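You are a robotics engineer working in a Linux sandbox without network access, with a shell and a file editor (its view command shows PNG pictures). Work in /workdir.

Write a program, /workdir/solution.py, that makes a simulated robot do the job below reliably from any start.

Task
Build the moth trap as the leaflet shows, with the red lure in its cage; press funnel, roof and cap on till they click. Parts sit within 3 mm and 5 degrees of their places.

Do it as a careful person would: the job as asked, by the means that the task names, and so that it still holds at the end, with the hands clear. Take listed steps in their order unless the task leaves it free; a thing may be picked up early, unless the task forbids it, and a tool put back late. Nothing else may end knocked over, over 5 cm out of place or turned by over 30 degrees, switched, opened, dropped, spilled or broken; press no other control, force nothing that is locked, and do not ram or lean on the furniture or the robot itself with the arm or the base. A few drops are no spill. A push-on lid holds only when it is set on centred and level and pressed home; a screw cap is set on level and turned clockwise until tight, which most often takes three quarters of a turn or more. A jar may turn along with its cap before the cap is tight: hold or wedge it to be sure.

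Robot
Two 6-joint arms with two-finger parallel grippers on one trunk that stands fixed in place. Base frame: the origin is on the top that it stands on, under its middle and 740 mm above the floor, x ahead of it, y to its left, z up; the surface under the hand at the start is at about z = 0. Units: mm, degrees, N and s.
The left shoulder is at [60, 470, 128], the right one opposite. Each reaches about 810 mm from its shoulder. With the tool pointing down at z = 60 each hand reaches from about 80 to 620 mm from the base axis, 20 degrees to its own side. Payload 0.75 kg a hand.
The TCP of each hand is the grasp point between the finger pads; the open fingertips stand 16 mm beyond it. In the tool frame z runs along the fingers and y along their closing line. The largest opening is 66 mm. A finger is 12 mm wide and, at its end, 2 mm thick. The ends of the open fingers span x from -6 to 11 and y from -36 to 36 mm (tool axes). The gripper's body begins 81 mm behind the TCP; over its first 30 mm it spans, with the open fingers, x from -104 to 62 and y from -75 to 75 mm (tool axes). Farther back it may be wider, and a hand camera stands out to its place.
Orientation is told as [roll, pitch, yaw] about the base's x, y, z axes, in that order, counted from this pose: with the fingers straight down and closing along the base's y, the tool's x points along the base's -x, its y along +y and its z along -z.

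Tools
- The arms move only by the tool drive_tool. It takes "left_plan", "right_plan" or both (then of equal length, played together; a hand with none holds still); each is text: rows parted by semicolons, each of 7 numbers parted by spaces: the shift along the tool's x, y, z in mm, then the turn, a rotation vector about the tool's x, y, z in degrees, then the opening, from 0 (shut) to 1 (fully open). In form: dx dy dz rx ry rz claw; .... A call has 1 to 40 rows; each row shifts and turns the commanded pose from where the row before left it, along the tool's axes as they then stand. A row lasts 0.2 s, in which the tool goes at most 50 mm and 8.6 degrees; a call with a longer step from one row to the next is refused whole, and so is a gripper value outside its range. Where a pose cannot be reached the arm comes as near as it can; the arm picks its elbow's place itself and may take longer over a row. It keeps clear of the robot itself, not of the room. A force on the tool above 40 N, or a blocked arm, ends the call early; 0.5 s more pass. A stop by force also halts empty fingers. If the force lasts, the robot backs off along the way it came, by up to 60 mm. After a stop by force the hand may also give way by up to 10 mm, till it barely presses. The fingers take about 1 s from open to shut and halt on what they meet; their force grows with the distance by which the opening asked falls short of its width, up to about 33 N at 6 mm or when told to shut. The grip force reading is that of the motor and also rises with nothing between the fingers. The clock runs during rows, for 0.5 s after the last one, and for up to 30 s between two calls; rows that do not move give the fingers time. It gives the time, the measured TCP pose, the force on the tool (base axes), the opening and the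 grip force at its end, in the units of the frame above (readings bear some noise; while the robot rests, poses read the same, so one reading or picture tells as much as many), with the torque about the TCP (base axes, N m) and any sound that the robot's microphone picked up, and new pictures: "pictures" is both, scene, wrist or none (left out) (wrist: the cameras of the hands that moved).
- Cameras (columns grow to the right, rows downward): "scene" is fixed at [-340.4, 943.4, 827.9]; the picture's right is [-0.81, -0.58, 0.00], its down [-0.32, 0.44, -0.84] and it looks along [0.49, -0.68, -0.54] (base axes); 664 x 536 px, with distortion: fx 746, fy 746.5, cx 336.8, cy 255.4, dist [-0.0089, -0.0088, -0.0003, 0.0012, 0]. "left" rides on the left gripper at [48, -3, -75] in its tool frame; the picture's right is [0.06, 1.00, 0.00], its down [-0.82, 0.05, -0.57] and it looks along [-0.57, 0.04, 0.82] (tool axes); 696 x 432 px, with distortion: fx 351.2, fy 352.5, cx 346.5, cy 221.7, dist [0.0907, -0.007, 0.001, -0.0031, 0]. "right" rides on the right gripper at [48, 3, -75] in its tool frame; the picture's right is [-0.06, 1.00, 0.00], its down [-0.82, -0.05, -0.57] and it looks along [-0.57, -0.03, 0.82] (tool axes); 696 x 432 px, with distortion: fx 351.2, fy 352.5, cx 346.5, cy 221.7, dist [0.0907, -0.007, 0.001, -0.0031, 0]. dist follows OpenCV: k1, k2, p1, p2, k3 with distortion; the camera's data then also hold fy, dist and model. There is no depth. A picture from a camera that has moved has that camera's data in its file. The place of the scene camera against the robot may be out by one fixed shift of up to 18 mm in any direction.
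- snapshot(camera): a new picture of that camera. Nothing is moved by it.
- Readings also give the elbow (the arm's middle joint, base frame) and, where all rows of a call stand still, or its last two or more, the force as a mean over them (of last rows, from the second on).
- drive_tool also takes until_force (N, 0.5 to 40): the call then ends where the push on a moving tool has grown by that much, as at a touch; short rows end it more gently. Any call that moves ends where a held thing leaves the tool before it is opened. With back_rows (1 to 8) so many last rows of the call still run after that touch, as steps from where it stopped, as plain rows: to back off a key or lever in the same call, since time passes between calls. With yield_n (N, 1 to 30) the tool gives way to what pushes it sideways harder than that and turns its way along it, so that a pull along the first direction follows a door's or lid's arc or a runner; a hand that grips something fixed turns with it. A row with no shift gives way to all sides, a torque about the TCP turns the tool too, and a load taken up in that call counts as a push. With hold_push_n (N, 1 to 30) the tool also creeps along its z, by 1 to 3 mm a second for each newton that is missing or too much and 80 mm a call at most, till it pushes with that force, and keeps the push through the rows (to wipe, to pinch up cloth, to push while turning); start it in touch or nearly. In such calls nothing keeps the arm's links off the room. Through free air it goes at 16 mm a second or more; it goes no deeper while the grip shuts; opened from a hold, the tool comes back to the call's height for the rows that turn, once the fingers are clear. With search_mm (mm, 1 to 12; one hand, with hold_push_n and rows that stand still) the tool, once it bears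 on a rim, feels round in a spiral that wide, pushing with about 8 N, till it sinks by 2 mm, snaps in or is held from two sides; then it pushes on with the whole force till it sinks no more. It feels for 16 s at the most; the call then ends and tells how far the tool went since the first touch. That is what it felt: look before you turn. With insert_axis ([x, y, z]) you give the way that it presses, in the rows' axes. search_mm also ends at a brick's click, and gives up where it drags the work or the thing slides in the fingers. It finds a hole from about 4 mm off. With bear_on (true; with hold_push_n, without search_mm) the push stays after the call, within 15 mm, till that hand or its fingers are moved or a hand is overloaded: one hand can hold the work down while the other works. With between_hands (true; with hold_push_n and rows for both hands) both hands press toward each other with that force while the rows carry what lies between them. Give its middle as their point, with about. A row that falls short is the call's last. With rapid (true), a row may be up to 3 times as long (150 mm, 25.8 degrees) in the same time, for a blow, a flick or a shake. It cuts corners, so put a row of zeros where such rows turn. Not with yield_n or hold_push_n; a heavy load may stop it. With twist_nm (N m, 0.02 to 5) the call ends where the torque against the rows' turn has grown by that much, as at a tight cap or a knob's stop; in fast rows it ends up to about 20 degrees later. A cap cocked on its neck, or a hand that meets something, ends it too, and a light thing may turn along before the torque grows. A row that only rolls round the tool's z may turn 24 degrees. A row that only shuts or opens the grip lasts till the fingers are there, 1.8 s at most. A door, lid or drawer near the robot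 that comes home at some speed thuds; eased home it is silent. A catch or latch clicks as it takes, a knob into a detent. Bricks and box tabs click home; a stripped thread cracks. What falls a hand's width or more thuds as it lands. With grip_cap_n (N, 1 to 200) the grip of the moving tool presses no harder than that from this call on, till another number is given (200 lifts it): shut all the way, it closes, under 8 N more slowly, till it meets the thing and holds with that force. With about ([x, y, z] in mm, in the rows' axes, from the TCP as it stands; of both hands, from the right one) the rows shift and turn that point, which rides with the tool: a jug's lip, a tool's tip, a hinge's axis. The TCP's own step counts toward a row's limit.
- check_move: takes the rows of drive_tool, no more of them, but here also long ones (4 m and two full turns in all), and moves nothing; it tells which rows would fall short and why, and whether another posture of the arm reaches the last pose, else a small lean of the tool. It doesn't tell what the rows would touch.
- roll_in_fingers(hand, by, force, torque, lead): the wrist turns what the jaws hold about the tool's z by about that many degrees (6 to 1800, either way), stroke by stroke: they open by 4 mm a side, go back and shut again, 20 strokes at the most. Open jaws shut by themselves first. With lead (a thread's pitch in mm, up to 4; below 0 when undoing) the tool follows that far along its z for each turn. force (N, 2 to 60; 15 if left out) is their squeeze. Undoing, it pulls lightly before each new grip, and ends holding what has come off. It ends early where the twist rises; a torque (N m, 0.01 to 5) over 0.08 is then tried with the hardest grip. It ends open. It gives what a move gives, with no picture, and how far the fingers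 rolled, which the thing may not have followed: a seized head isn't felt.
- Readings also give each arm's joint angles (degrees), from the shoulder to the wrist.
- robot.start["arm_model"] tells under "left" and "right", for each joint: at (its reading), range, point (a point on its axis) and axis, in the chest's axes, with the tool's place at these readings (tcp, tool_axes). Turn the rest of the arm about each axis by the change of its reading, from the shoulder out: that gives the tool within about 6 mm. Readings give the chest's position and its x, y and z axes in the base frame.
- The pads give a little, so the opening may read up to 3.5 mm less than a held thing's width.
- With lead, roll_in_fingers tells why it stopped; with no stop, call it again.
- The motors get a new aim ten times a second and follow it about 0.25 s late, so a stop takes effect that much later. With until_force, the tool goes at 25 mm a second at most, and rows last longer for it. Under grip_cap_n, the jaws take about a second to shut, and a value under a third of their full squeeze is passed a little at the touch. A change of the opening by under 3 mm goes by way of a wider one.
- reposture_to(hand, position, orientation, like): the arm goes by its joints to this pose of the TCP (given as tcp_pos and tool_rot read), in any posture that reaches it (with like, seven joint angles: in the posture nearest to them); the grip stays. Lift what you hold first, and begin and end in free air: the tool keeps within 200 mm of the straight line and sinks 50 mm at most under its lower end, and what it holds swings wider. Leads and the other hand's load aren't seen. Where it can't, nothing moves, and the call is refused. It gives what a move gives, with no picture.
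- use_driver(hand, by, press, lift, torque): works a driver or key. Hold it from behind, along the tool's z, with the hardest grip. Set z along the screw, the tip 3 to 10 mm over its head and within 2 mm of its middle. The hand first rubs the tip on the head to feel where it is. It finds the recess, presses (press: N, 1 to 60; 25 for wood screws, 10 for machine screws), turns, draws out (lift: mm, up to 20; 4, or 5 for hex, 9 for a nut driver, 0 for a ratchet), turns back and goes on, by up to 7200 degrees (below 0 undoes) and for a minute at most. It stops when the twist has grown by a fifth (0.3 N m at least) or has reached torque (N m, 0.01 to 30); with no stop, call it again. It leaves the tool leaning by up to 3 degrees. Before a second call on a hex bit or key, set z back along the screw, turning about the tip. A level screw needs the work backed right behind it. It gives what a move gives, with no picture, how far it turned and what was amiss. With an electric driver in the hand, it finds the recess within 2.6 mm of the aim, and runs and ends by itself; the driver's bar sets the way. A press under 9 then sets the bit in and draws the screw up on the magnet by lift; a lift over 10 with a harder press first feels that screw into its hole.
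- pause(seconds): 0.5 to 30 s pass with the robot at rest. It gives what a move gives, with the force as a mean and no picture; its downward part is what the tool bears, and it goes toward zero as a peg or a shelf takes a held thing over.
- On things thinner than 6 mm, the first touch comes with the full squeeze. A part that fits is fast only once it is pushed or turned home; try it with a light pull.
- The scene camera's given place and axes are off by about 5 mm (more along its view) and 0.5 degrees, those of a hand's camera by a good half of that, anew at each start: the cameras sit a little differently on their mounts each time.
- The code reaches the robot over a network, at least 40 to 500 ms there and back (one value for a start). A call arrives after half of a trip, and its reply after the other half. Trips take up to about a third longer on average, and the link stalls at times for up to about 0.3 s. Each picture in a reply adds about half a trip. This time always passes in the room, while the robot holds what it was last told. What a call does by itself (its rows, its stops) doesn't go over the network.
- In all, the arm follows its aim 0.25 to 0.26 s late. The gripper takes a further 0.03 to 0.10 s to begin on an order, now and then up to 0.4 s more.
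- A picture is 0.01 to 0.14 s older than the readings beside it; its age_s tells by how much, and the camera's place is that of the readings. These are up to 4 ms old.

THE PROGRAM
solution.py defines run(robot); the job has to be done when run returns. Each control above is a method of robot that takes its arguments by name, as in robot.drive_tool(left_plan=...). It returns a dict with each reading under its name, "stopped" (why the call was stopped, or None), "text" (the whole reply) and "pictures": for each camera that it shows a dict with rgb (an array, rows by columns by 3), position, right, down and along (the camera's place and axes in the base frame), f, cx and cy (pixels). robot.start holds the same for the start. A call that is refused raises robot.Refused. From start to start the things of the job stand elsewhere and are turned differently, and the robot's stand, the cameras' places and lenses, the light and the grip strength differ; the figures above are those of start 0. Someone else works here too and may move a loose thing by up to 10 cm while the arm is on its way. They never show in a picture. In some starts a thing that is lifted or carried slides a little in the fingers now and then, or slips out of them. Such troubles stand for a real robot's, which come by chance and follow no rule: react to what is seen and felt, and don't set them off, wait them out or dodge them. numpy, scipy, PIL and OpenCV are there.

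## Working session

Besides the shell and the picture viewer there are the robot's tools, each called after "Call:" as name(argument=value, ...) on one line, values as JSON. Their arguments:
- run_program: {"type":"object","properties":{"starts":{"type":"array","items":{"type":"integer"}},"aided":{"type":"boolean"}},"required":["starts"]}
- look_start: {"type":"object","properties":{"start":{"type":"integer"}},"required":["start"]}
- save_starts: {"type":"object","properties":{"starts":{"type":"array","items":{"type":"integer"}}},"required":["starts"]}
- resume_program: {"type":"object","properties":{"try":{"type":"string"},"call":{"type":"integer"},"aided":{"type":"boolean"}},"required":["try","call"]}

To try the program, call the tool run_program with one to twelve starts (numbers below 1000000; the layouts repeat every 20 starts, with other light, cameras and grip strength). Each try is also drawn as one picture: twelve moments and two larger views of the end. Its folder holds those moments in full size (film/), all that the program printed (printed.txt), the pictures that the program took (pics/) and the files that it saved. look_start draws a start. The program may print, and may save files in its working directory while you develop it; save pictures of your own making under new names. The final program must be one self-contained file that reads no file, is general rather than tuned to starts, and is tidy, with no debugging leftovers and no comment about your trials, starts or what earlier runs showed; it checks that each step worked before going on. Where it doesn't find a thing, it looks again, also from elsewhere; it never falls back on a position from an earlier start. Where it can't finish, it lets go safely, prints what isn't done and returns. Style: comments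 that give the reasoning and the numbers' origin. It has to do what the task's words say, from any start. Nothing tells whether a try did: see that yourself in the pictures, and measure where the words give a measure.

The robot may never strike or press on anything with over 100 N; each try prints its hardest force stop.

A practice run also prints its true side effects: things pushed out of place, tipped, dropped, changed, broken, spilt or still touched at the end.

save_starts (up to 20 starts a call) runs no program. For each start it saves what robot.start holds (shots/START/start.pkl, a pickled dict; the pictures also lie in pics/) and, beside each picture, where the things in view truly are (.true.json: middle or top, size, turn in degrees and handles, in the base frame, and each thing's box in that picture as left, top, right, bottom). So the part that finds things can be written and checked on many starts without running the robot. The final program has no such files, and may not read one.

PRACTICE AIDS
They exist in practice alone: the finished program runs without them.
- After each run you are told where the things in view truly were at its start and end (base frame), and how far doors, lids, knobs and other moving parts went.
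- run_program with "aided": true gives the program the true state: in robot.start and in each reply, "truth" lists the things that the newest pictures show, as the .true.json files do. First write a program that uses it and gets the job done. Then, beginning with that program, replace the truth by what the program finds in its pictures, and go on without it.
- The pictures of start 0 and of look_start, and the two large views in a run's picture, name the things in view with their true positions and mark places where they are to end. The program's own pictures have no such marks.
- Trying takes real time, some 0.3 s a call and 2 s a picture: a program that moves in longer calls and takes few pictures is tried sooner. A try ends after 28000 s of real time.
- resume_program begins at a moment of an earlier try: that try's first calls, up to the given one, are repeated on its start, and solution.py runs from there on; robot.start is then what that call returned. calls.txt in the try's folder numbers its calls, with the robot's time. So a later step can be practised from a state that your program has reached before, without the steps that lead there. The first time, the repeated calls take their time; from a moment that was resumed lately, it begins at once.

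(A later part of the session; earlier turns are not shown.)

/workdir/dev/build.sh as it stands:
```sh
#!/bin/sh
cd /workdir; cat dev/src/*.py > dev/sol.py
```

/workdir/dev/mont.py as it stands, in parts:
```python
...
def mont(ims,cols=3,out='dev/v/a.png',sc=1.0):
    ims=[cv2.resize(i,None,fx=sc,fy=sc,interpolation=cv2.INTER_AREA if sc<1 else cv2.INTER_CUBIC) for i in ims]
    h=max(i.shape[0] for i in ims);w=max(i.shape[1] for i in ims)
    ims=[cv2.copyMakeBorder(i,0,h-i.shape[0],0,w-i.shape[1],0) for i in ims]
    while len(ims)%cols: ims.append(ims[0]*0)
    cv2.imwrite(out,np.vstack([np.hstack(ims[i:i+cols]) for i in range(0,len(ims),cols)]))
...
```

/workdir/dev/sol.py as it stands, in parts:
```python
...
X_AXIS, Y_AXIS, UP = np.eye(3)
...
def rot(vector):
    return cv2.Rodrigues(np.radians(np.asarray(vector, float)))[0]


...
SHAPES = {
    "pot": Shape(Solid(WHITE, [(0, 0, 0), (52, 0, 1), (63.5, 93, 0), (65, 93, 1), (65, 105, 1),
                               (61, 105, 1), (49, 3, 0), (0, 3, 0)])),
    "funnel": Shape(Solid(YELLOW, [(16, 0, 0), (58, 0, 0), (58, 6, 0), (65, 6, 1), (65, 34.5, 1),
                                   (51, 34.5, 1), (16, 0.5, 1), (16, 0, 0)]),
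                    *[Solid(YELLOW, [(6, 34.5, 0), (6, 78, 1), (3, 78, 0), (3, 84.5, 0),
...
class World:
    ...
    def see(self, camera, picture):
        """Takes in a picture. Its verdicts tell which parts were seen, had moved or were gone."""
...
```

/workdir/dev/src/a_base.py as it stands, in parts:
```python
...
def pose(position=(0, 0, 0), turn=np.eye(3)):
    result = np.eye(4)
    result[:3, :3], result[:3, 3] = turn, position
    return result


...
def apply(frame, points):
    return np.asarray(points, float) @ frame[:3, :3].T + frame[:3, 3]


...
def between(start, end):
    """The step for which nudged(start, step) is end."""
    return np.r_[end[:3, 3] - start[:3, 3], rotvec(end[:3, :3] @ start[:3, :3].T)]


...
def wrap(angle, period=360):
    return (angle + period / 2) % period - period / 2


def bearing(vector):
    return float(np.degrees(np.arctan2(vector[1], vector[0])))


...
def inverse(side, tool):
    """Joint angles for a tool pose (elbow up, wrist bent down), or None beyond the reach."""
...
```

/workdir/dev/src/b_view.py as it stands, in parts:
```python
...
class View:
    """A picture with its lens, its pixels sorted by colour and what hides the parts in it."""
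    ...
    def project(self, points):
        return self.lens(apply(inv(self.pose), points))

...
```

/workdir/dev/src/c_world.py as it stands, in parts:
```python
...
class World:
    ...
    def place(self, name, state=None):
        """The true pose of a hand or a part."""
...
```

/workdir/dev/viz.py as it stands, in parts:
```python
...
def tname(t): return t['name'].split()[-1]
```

```bash
cd /workdir && cat dev/t6.py dev/viz.py dev/mont.py dev/crop.py dev/lib0.py; cat solution.py
```

```text
from viz import *
import sys,time
from scipy.spatial.transform import Rotation as Rot
run=sys.argv[1]
d=pickle.load(open(run+'/log.pkl','rb'));w=World(d['start']);ims=[]
import os
O=pickle.load(open(run+'/cams.pkl','rb')) if os.path.exists(run+'/cams.pkl') else None
def step(c,pic,tr,tag):
    t=time.time();v=w.see(c,pic);T={tname(t):t for t in tr}
    print(tag,c,f'{time.time()-t:.1f}s',' '.join(f"{n}:{(v.verdicts.get(n) or '-')[0]}({w.place(n)[0,3]-T[n]['centre'][0]:.1f},{w.place(n)[1,3]-T[n]['centre'][1]:.1f})" for n in w.parent if n in T),[(n[0],n[-1]) for n in getattr(v,'notes',[]) if n[-1]>15].__repr__().replace('np.float64',''))
    ims.append(draw(w,v,pic['rgb'],text=str(tag)))
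for c in('scene','left','right'): step(c,d['start']['pictures'][c],d['start']['truth'],'s')
for i,l in enumerate(d['log']):
    if i not in eval(sys.argv[2]): continue
    s=l['side'];w.note({s+'_tcp_pos':l['T'][:3,3],s+'_tool_rot':Rot.from_matrix(l['T'][:3,:3]@FINGERS_DOWN).as_euler('xyz',degrees=True),s+'_finger_gap':l['gap'],s+'_joint angles':l['q']})
    step(s,l['pic'],l['truth'],i)
for s in SIDES: print(w.state[w.slots[s]])
mont([ims[i] for i in eval(sys.argv[3])],3,sc=.9)
from sol import *
from mont import mont
import pickle
np.set_printoptions(precision=2,suppress=True,linewidth=170)
PAL=np.array([[160,90,40],[255,255,255],[0,220,255],[0,200,0],[0,0,255],[0,0,0],[200,0,200]],np.uint8)
def draw(w,v,rgb,sc=1,cls=False,text=''):
    im=(PAL[v.colours] if cls else rgb[:,:,::-1]).copy()
    m=np.isfinite(v.clutter);im[m]=(im[m]*.7+np.array([0,40,70])).astype(np.uint8)
    im=cv2.resize(im,None,fx=sc,fy=sc,interpolation=cv2.INTER_CUBIC)
    for n,p in w.places().items():
        e=visible_edges(v,n,p,w.places(n))
        if e is None: continue
        col={'seen':(255,0,255),'moved':(255,255,0)}.get(v.verdicts.get(n),(0,0,255))
        for u in v.project(apply(p,e[0])): cv2.circle(im,tuple(np.round(((u+.5)*sc-.5)*16).astype(int)),14,col,-1,cv2.LINE_AA,4)
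    if v.camera!='scene': im=im[::-1,::-1].copy()
    cv2.putText(im,text,(5,22),0,.7,(0,0,255),2)
    return im
def tname(t): return t['name'].split()[-1]
import sys,pickle,cv2,numpy as np
def mont(ims,cols=3,out='dev/v/a.png',sc=1.0):
    ims=[cv2.resize(i,None,fx=sc,fy=sc,interpolation=cv2.INTER_AREA if sc<1 else cv2.INTER_CUBIC) for i in ims]
    h=max(i.shape[0] for i in ims);w=max(i.shape[1] for i in ims)
    ims=[cv2.copyMakeBorder(i,0,h-i.shape[0],0,w-i.shape[1],0) for i in ims]
    while len(ims)%cols: ims.append(ims[0]*0)
    cv2.imwrite(out,np.vstack([np.hstack(ims[i:i+cols]) for i in range(0,len(ims),cols)]))
if __name__=='__main__':
    L=pickle.load(open(sys.argv[1]+'/log.pkl','rb'))['log']
    idx=eval(sys.argv[2]) if len(sys.argv)>2 else range(len(L))
    ims=[]
    for i in idx:
        im=L[i]['pic']['rgb'][:,:,::-1].copy()
        if L[i]['cam']!='scene': im=im[::-1,::-1].copy()
        cv2.putText(im,f"{i} {L[i]['tag']}",(5,25),0,0.8,(0,0,255),2);ims.append(im)
    mont(ims,int(sys.argv[3]) if len(sys.argv)>3 else 3,sc=float(sys.argv[4]) if len(sys.argv)>4 else 1)
import sys,pickle,cv2,numpy as np
sys.path.insert(0,'dev')
from mont import mont
L=pickle.load(open(sys.argv[1]+'/log.pkl','rb'))['log']
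ims=[]
for i,x,y,w,h,s,g in eval(sys.argv[2]):
    im=L[i]['pic']['rgb'][:,:,::-1]
    if L[i]['cam']!='scene': im=im[::-1,::-1]
    c=cv2.resize(im[y:y+h,x:x+w],None,fx=s,fy=s,interpolation=cv2.INTER_CUBIC)
    ims.append((255*(c/255.)**g).astype(np.uint8))
mont(ims,int(sys.argv[3]))
import numpy as np, pickle, cv2
from scipy.spatial.transform import Rotation as Rot
R0=np.diag([-1.,1,-1])
def rv(v): return Rot.from_rotvec(v,degrees=True).as_matrix()
def tov(R): return Rot.from_matrix(R).as_rotvec(degrees=True)
def pose(p,R):
    T=np.eye(4);T[:3,:3]=R;T[:3,3]=p;return T
def inv(T): return pose(-T[:3,:3].T@T[:3,3],T[:3,:3].T)
def rpy(a): return Rot.from_euler('xyz',a,degrees=True).as_matrix()@R0
def tool(p,yaw,lean=0,roll=0):
    # lean>0: fingers point outward along heading yaw
    return pose(p,rv([0,0,yaw])@rv([0,-lean,0])@R0@rv([0,0,roll]))
SH={'left':np.array([60,470,128.]),'right':np.array([60,-470,128.])}
def heading(side,p): return np.degrees(np.arctan2(p[1]-SH[side][1],p[0]-SH[side][0]))
def campose(pic): return pose(pic['position'],Rot.from_matrix(np.c_[pic['right'],pic['down'],pic['along']]).as_matrix())
class Arm:
    def __init__(s,robot,side,st):
        s.r=robot;s.side=side;s.st=st;s.claw=1.0;s.cmd=s.T.copy()
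        s.mount=inv(s.T)@campose(robot.start['pictures'][side])
    @property
    def T(s): return pose(s.st[s.side+'_tcp_pos'],rpy(s.st[s.side+'_tool_rot']))
    @property
    def q(s): return np.array(s.st[s.side+'_joint angles'])
    @property
    def F(s): return np.array(s.st[s.side+'_ft_force'])
    @property
    def gap(s): return s.st[s.side+'_finger_gap']
    def rows(s,T,step=30,turn=7):
        A=s.cmd; d=T[:3,3]-A[:3,3]; w=tov(A[:3,:3].T@T[:3,:3])
        n=int(max(1,np.ceil(np.linalg.norm(d)/step),np.ceil(np.linalg.norm(w)/turn)))
        out=[];R=A[:3,:3]
        for i in range(n):
            out.append([*(R.T@d/n),*(w/n),s.claw]);R=R@rv(w/n)
        s.cmd=T.copy()
        return out
    def play(s,rows,**k):
        for i in range(0,len(rows),40):
            r=s.r.drive_tool(**{s.side+'_plan':'; '.join(' '.join(f'{v:.3f}' for v in x) for x in rows[i:i+40])},**k)
            s.st.update(r)
            if r['stopped']:
                print('STOP',r['stopped']); s.cmd=s.T.copy(); break
        return r
    def go(s,*Ts,step=30,hold=1,**k):
        rows=[]
        for T in Ts: rows+=s.rows(T,step)
        return s.play(rows+[[0]*6+[s.claw]]*hold,**k)
    def grip(s,c,**k):
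        s.claw=c; return s.play([[0]*6+[c]]*2,**k)
    def look_pose(s,target,dist,yaw,elev,px=0.):
        # camera at dist from target, looking along heading yaw, elev below horizontal; target px degrees above the picture's middle
        T=tool([0,0,0],yaw,90-elev-35+px); C=T@s.mount
        d=rv([0,0,yaw])@np.array([np.cos(np.radians(elev)),0,-np.sin(np.radians(elev))])
        T[:3,3]=np.array(target)-dist*d-C[:3,3]
        return T
LOG=[]
def shot(arm,tag='',cam=None):
    r=arm.r.snapshot(camera=cam or arm.side)
    p=r['pictures'][cam or arm.side]
    LOG.append(dict(tag=tag,side=arm.side,cam=cam or arm.side,pic=p,T=arm.T,q=arm.q,cmd=arm.cmd.copy(),F=arm.F,gap=arm.gap,truth=r.get('truth'),t=arm.st['time_s']))
    return p
def save(robot): pickle.dump(dict(log=LOG,start=robot.start),open('log.pkl','wb'))
def truth(r): return {t['name'].split()[-1]:t for t in r['truth']}
def fk(side,q):
    sg=-1 if side=='left' else 1
    q=np.array(q,float)
    R=rv([0,0,sg*q[0]]);p=SH[side].copy()
    R=R@rv([0,q[1],0]);p=p+R@[60,0,300]
    R=R@rv([0,q[3],0]);p=p+R@[0,0,300]
    R=R@rv([0,0,-sg*-q[4]])@rv([0,q[5],0])@rv([0,0,sg*q[6]])
    return pose(p+R@[0,0,200],R)
import sys; sys.path.insert(0,'/workdir/dev')
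from lib0 import *
def run(robot):
    st=dict(robot.start); A={s:Arm(robot,s,st) for s in SH}
    L,R=A['left'],A['right']
    R.go(tool([400,-420,200],0,-30)); L.go(tool([150,200,250],-90,-15))
    for c in(1,.75,.5,.25,0):
        R.grip(c);R.go(hold=4);shot(R,f'gap{c}')
    R.grip(.5)
    # right camera looks at the left gripper
    for roll in(0,90,180):
        T=tool([250,80,250],-90,0,roll-90)
        L.go(T,hold=2)
        R.go(R.look_pose([250,80,330],330,90,0,12),hold=2)
        shot(R,f'roll{roll}'); LOG[-1]['other']=L.T
    L.grip(0);L.go(tool([250,80,250],-90,0,0),hold=4);shot(R,'shut'); LOG[-1]['other']=L.T
    R.go(R.look_pose([250,80,280],180,90,0,12),hold=2);shot(R,'shut'); LOG[-1]['other']=L.T
    L.grip(.5);L.go(tool([250,80,250],-90,0,90),hold=4);shot(R,'side'); LOG[-1]['other']=L.T
    L.go(tool([300,300,300],-40))
    R.go(R.look_pose([0,0,200],400,140,0,12),hold=2);shot(R,'mast')
    save(robot)
```

View /workdir/start0/pics/000_scene.png

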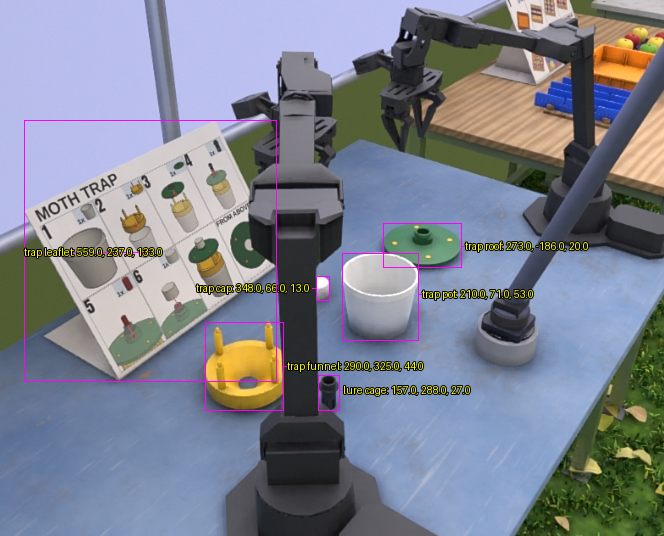

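```bash
cd /workdir && export OMP_NUM_THREADS=1 && sh dev/build.sh && python3 dev/t6.py runs/004_start4 "range(19)" "[0,1,2,5,9,14]" | cut -c1-200; cat shots/0/pics/*scene*.true.json | head -80
```

```text
s scene 1.6s pot:m(-4.4,-2.5) roof:m(0.2,-2.1) cap:m(-3.5,-0.6) cage:m(-1.7,-2.0) lure:m(-1.9,0.5) []
s left 0.7s pot:-(-10.0,-8.6) roof:-(-6.3,-8.8) cap:s(-9.0,-7.1) cage:-(-7.8,-8.3) lure:s(-7.7,-6.4) []
s right 0.5s pot:-(-5.5,-2.5) roof:s(-0.2,-2.2) cap:-(-4.8,-0.4) cage:-(-2.5,-1.9) lure:s(-3.0,0.8) []
0 left 0.7s pot:s(-1.4,-1.6) roof:s(1.9,-2.0) cap:s(-0.5,-0.4) cage:s(0.8,-1.9) lure:-(0.8,0.3) []
1 left 0.7s pot:s(-1.6,-1.3) roof:-(1.9,-1.9) cap:s(-0.6,-0.2) cage:s(0.7,-1.9) lure:-(0.8,0.5) []
2 left 1.5s pot:s(-1.4,-1.3) roof:s(2.1,-2.1) cap:s(-0.4,-0.3) cage:s(0.9,-1.9) lure:s(0.9,0.2) funnel:m(-2.3,0.7) []
3 left 0.6s pot:s(-1.4,-1.2) roof:-(2.1,-2.0) cap:s(-0.4,-0.2) cage:-(0.9,-1.8) lure:-(1.0,0.3) funnel:s(-2.0,0.7) []
4 left 0.5s pot:-(-1.4,-1.2) roof:-(2.0,-1.9) cap:s(-0.4,-0.1) cage:-(0.9,-1.7) lure:s(1.0,0.2) funnel:-(-1.9,0.8) [('cap', (16.0))]
5 left 0.8s pot:-(-1.1,-1.1) roof:s(2.5,-2.2) cap:s(-0.1,-0.0) cage:-(1.2,-1.8) lure:s(1.5,0.0) funnel:-(-1.7,0.9) []
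6 left 0.7s pot:-(-1.3,-1.3) roof:-(2.6,-2.4) cap:s(-0.1,-0.2) cage:-(1.2,-2.0) lure:s(1.4,-0.1) funnel:s(-2.2,0.7) []
7 left 0.7s pot:-(-1.3,-1.3) roof:-(2.6,-2.4) cap:s(-0.1,-0.3) cage:-(1.2,-2.0) lure:-(1.5,-0.2) funnel:s(-2.3,0.6) []
8 left 0.5s pot:-(-1.3,-1.2) roof:-(2.5,-2.3) cap:-(-0.2,-0.2) cage:-(1.2,-1.9) lure:-(1.4,-0.0) funnel:s(-2.4,0.7) []
9 left 0.8s pot:-(-1.4,-1.2) roof:s(2.4,-2.1) cap:s(-0.2,-0.2) cage:-(1.1,-1.9) lure:s(1.3,0.0) funnel:s(-2.5,0.6) []
10 right 0.4s pot:-(-2.9,-0.6) roof:s(-0.5,-2.0) cap:-(-1.6,-0.1) cage:-(-1.2,-1.5) lure:s(-0.6,-0.2) funnel:-(-3.2,0.9) []
11 right 0.4s pot:-(-2.6,-0.2) roof:s(0.1,-1.3) cap:-(-1.3,0.4) cage:-(-0.7,-1.0) lure:-(-0.2,0.4) funnel:-(-3.0,1.4) []
12 right 0.6s pot:-(-2.7,-0.0) roof:s(0.0,-1.4) cap:-(-1.5,0.5) cage:s(-0.7,-0.7) lure:s(-0.4,0.5) funnel:-(-3.1,1.5) []
13 right 0.4s pot:-(-2.6,0.1) roof:s(0.0,-1.4) cap:-(-1.5,0.7) cage:s(-0.7,-0.5) lure:-(-0.4,0.6) funnel:-(-3.1,1.6) []
14 right 1.0s pot:-(-2.5,0.3) roof:-(0.2,-1.1) cap:s(-1.3,0.9) cage:s(-0.5,-0.5) lure:s(-0.3,0.8) funnel:-(-3.0,1.8) []
15 right 1.0s pot:-(-2.5,0.3) roof:-(0.2,-1.2) cap:s(-1.2,0.8) cage:s(-0.5,-0.5) lure:s(-0.2,0.7) funnel:s(-3.0,1.9) []
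16 right 1.1s pot:-(-2.3,0.2) roof:-(0.5,-1.3) cap:s(-1.1,0.8) cage:s(-0.3,-0.6) lure:s(0.1,0.7) funnel:s(-2.9,1.9) []
17 right 0.2s pot:-(-2.3,0.3) roof:-(0.6,-1.2) cap:-(-1.0,0.9) cage:-(-0.2,-0.5) lure:s(0.2,0.8) funnel:-(-2.9,2.0) []
18 right 0.2s pot:-(-2.3,0.2) roof:-(0.5,-1.4) cap:-(-1.0,0.8) cage:-(-0.3,-0.7) lure:s(0.2,0.7) funnel:-(-2.9,1.9) []
[-0.9  -0.45 -0.    1.72  1.2   1.83 -0.35  2.8   0.06 -0.28  0.45  0.28  1.01 -0.09 -0.08 -0.11  0.14 -0.2  -0.02  0.    0.03  3.77 -2.   -2.53 -0.2  -0.03 -0.1 ]
[-0.   -0.29  0.59  0.71 -0.95  2.41 -0.01 -3.27  1.14  0.09 -0.05  0.17  0.74 -0.09 -0.05 -0.71 -0.48  0.26 -0.03  0.02  0.   -3.63 -0.62  0.38  0.17  0.07  0.27]
{"time_s": 0.0, "things": [{"name": "trap pot", "centre": [210.0, 71.0, 53.0], "size": [130.0, 130.0, 105.0], "yaw": -122.0, "tilt": 0, "foot_top_z": [0.0, 105.0], "box": [342, 253, 418, 340]}, {"name": "lure cage", "centre": [157.0, 288.0, 27.0], "size": [31.0, 31.0, 53.0], "yaw": 98.0, "tilt": 0, "foot_top_z": [0.0, 53.0], "box": [318, 375, 339, 410]}, {"name": "moth lure", "centre": [345.0, 164.0, 11.0], "size": [13.0, 13.0, 22.0], "yaw": 8.0, "tilt": 0, "foot_top_z": [0.0, 22.0]}, {"name": "trap funnel", "centre": [290.0, 325.0, 44.0], "size": [130.0, 130.0, 87.0], "yaw": 136.0, "tilt": 0, "foot_top_z": [0.0, 87.0], "box": [205, 322, 283, 410]}, {"name": "trap roof", "centre": [273.0, -186.0, 20.0], "size": [156.0, 156.0, 40.0], "yaw": 178.0, "tilt": 0, "foot_top_z": [0.0, 40.0], "box": [383, 223, 461, 267]}, {"name": "trap cap", "centre": [348.0, 66.0, 13.0], "size": [42.0, 42.0, 26.0], "yaw": -53.0, "tilt": 0, "foot_top_z": [0.0, 27.0], "box": [316, 276, 329, 300]}, {"name": "trap leaflet", "centre": [559.0, 237.0, 133.0], "size": [420.0, 193.0, 265.0], "yaw": -89.0, "tilt": 0, "foot_top_z": [0.0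, 265.0], "box": [24, 120, 276, 381]}]}
```

View /workdir/dev/v/a.png

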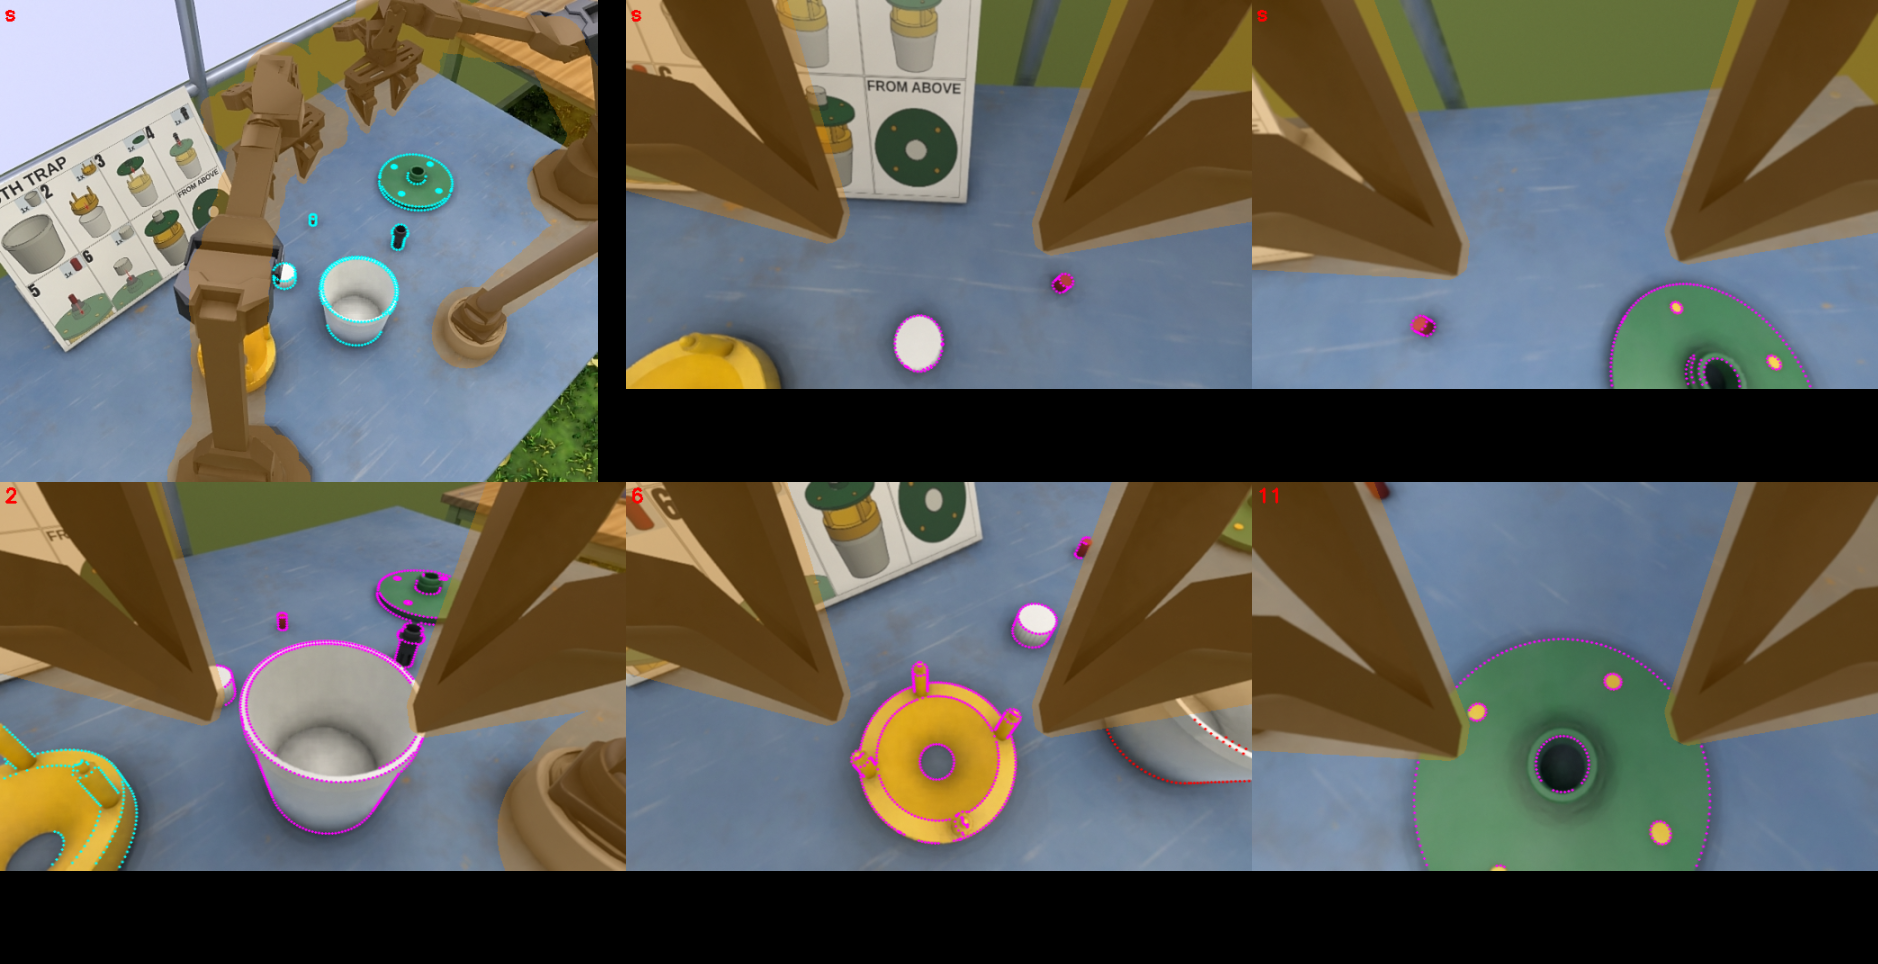

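```bash
cd /workdir && export OMP_NUM_THREADS=1 && cat > dev/t7.py <<'EOF'
from viz import *
import json,glob,sys
ims=[]
for s in (0,3,7,12,13,16):
    st=pickle.load(open(f'shots/{s}/start.pkl','rb'));T={tname(t):t for t in json.load(open(glob.glob(f'shots/{s}/pics/*scene*.true.json')[0]))['things']}
    v=View('scene',st['pictures']['scene']);L=T['leaflet']
    F=pose([L['centre'][0],L['centre'][1],0],rot((L['yaw']+90)*UP))@pose([-96.5,0,0])
    im=st['pictures']['scene']['rgb'][:,:,::-1].copy()
    for y in(-210,210):
        P=v.project(apply(F,[[0,y,0],[185,y,265],[185,y,0],[0,y,0],[0,-y,0]]))
        cv2.polylines(im,[P.astype(np.int32)],False,(0,0,255),1)
    ims.append(im)
mont(ims,3,sc=.9)
EOF
python3 dev/t7.py
cat > dev/t8.py <<'EOF'
from viz import *
import json,glob,sys
for s in eval(sys.argv[1]):
    st=pickle.load(open(f'shots/{s}/start.pkl','rb'));T={}
    for f in glob.glob(f'shots/{s}/pics/*.true.json'): T.update({tname(t):t for t in json.load(open(f))['things']})
    w=World(st)
    for c in('scene','left','right'): v=w.see(c,st['pictures'][c])
    print(s,' '.join(f"{n}({w.place(n)[0,3]-T[n]['centre'][0]:.0f},{w.place(n)[1,3]-T[n]['centre'][1]:.0f}"+(f",{wrap(bearing(w.place(n)[:3,0])-T[n]['yaw'],90):.0f}" if n in('roof','funnel') else '')+")" if n in w.parent and n in T else f"{n}--" for n in SHAPES),sorted(w.mount_known))
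EOF
python3 dev/t8.py "range(10)" > /tmp/a.txt & python3 dev/t8.py "range(10,20)" > /tmp/b.txt; wait; cat /tmp/a.txt /tmp/b.txt
```

```text
0 pot(9,-3) funnel(12,-3,-0) roof(8,-5,-1) cap(10,-4) cage-- lure(10,-4) ['left', 'right']
1 pot(0,-2) funnel(-3,0,1) roof(-2,-2,-1) cap(-2,-0) cage-- lure(-2,0) ['left', 'right']
2 pot(-3,2) funnel(-4,2,1) roof-- cap(-3,2) cage(-2,1) lure(-3,2) ['left', 'right']
3 pot(3,-7) funnel(6,-4,-0) roof(0,-7,0) cap-- cage(3,-5) lure(1,-6) ['left', 'right']
4 pot(-6,-2) funnel-- roof(-0,-2,0) cap(-5,-0) cage(-3,-2) lure(-3,1) ['left', 'right']
5 pot-- funnel(-1,5,1) roof(7,-0,1) cap(3,3) cage(4,5) lure(1,4) ['left', 'right']
6 pot(5,4) funnel(1,4,0) roof-- cap(1,-2) cage-- lure-- ['left', 'right']
7 pot(-2,-2) funnel(-2,-1,0) roof(-1,-3,0) cap(-2,-3) cage(-2,-3) lure(-3,-3) ['left', 'right']
8 pot(-4,-7) funnel(-6,-3,1) roof(-5,-6,0) cap(-5,-5) cage(-4,-9) lure(-4,-4) ['right']
9 pot(4,3) funnel-- roof(-6,-11,-2) cap(-2,-5) cage(5,-1) lure(2,2) ['left', 'right']
10 pot(-4,-0) funnel-- roof(-7,-2,-1) cap(-7,-3) cage(-6,-1) lure(-5,-0) ['left', 'right']
11 pot(-3,-4) funnel(-3,-5,1) roof(-1,-6,-0) cap(-1,-5) cage(-1,-5) lure-- ['left', 'right']
12 pot(1,9) funnel(-6,1,1) roof(-4,1,-0) cap(-6,1) cage(-5,2) lure(-5,-0) ['left', 'right']
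13 pot(-9,-7) funnel(-12,-7,-0) roof(-10,-9,0) cap(-9,-9) cage(-10,-8) lure(-9,-8) ['left', 'right']
14 pot(-3,-3) funnel(11,-5,-2) roof(-0,-1,0) cap(-1,-1) cage(-6,-2) lure(6,-13) ['left', 'right']
15 pot(2,8) funnel(2,4,-0) roof(1,4,0) cap(1,3) cage(1,3) lure(1,5) ['right']
16 pot(10,-7) funnel(-1,-9,2) roof(3,-0,-0) cap(3,1) cage(-1,2) lure(-0,2) ['left', 'right']
17 pot-- funnel(8,-20,-1) roof(-0,-20,-1) cap-- cage-- lure(7,-21) ['right']
18 pot(6,1) funnel(5,2,0) roof(6,-0,0) cap(4,1) cage(4,1) lure(4,1) ['right']
19 pot(10,13) funnel(9,13,0) roof(-12,-8,-3) cap(4,8) cage-- lure(5,7) ['left', 'right']
```

View /workdir/dev/v/a.png

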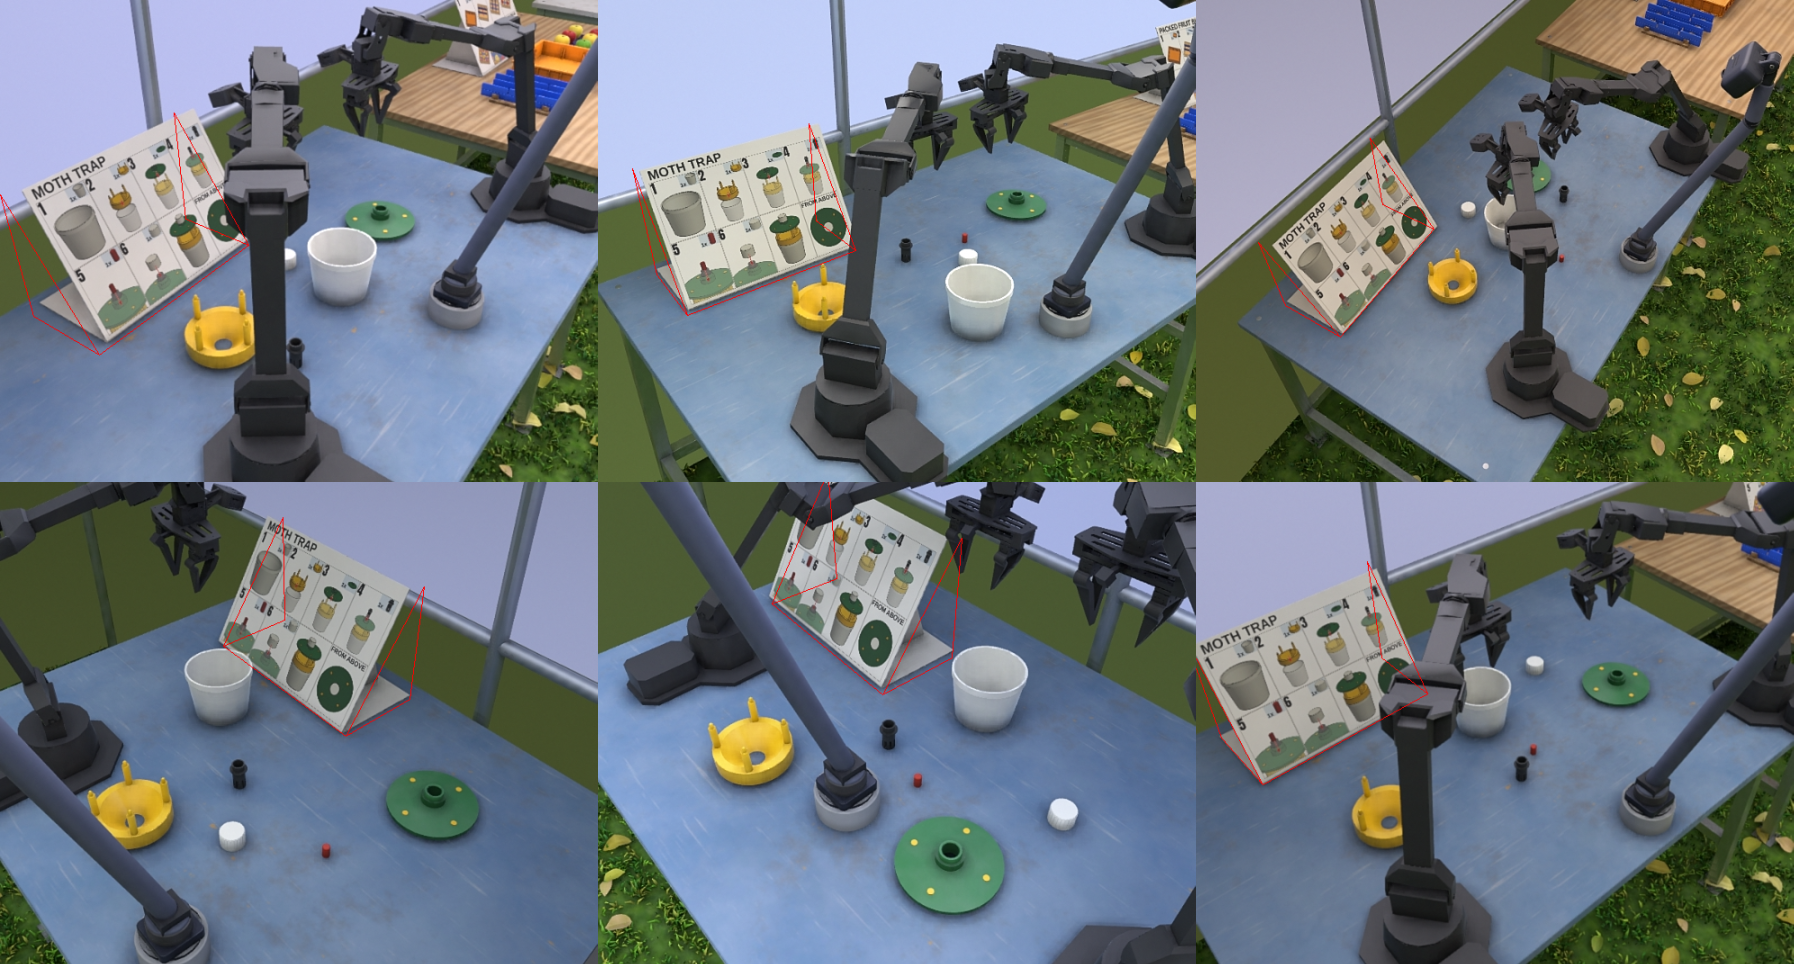

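```bash
cd /workdir && export OMP_NUM_THREADS=1 && sed -i 's/\[185,y,265\]/[141,y,265]/' dev/t7.py && python3 dev/t7.py && cat > dev/t9.py <<'EOF'
from viz import *
for run in('runs/004_start4','runs/005_start24'):
    L=pickle.load(open(run+'/log.pkl','rb'))['log']
    A=np.array([between(l['cmd'],l['T']) for l in L]);print(A.mean(0),A.std(0),abs(A).max(0))
    J=np.array([inverse(l['side'],l['T'])-inverse(l['side'],l['cmd']) for l in L]);print(J[:22].T)
    print(np.abs(np.array([inverse(l['side'],l['T'])-np.delete(l['q'],2) for l in L])).max(0))
EOF
python3 dev/t9.py
```

```text
[ 0.15  0.2   2.25  0.03 -0.32 -0.08] [1.14 1.53 3.07 0.58 0.31 0.17] [2.91 3.09 6.69 0.86 1.   0.36]
[[ 0.21  0.08  0.34  0.36  0.13 -0.21 -0.29 -0.43 -0.62 -0.59 -0.13 -0.02 -0.11  0.06  0.12  0.13  0.23  0.18  0.06]
 [ 0.22 -0.43 -0.05 -0.26 -0.73 -0.5   0.07 -0.51  0.08 -0.53 -0.89 -0.78 -0.52 -0.38 -1.19 -0.35 -0.88  0.58 -0.32]
 [ 0.29  0.62  0.15  0.08 -0.39 -0.36 -0.34  0.36 -0.05  0.84  0.8  -0.09 -0.11 -0.17  0.62 -0.22  0.14 -0.7  -0.52]
 [-0.46 -0.23 -0.37 -0.7   0.11  0.51  0.34  0.34  0.58  0.39  0.2   0.25  0.57  2.02 -0.64 -0.48 -4.42  0.2  -0.01]
 [-0.51 -0.39 -0.    0.22  0.32  0.44 -0.42 -0.44 -0.36 -0.51 -0.01 -0.13 -0.26 -0.2  -0.43 -0.24 -0.29  0.53  0.44]
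 [ 0.33  0.2   0.14  0.57 -0.19 -0.74 -0.67 -0.76 -0.9  -0.87 -0.05  0.14 -0.49 -1.96  0.28  0.46  4.41 -0.01 -0.13]]
[0.14 0.27 0.19 1.33 0.15 1.45]
[-0.55  0.18 -0.15  0.07 -0.19 -0.04] [1.01 1.69 1.93 0.42 0.24 0.21] [2.62 4.1  6.4  0.93 0.55 0.6 ]
[[ 0.2   0.28  0.36  0.17  0.17  0.19  0.43  0.16  0.31  0.27  0.3   0.39 -0.12 -0.23 -1.26 -0.84  0.12  0.1   0.21 -1.14  0.3   0.21]
 [ 0.15 -0.57 -0.51 -0.54 -0.44 -0.44 -0.23 -0.09 -0.53  0.43  0.2   0.17 -0.18 -0.57 -0.01 -0.79 -0.34  0.55 -0.41 -0.16 -0.72  0.29]
 [ 0.11  0.75  0.51  0.46 -0.22  0.8   0.49  0.48  0.65 -0.24  0.03  0.08  0.13  0.72  0.82  1.01  0.3   0.24  0.49  0.18  0.83 -0.32]
 [-0.5  -0.5  -0.4  -0.4  -0.39 -0.4  -0.6  -0.41 -0.4  -0.4  -0.4  -0.6   0.1  -0.01  0.65  0.07 -0.13  0.03 -0.47  0.74 -0.18 -0.32]
 [-0.27 -0.18 -0.01 -0.03  0.05 -0.36  0.03  0.   -0.32  0.1  -0.03 -0.05 -0.11 -0.14 -0.4  -0.3   0.3   0.13 -0.27  0.51 -0.6  -0.06]
 [ 0.16  0.24  0.42  0.03  0.03  0.05  0.28  0.02  0.17  0.03  0.26  0.14 -0.72  0.09 -0.89 -0.83  0.06  0.36  0.01 -1.2   0.1   0.59]]
[0.17 0.17 0.16 0.12 0.11 0.21]
```

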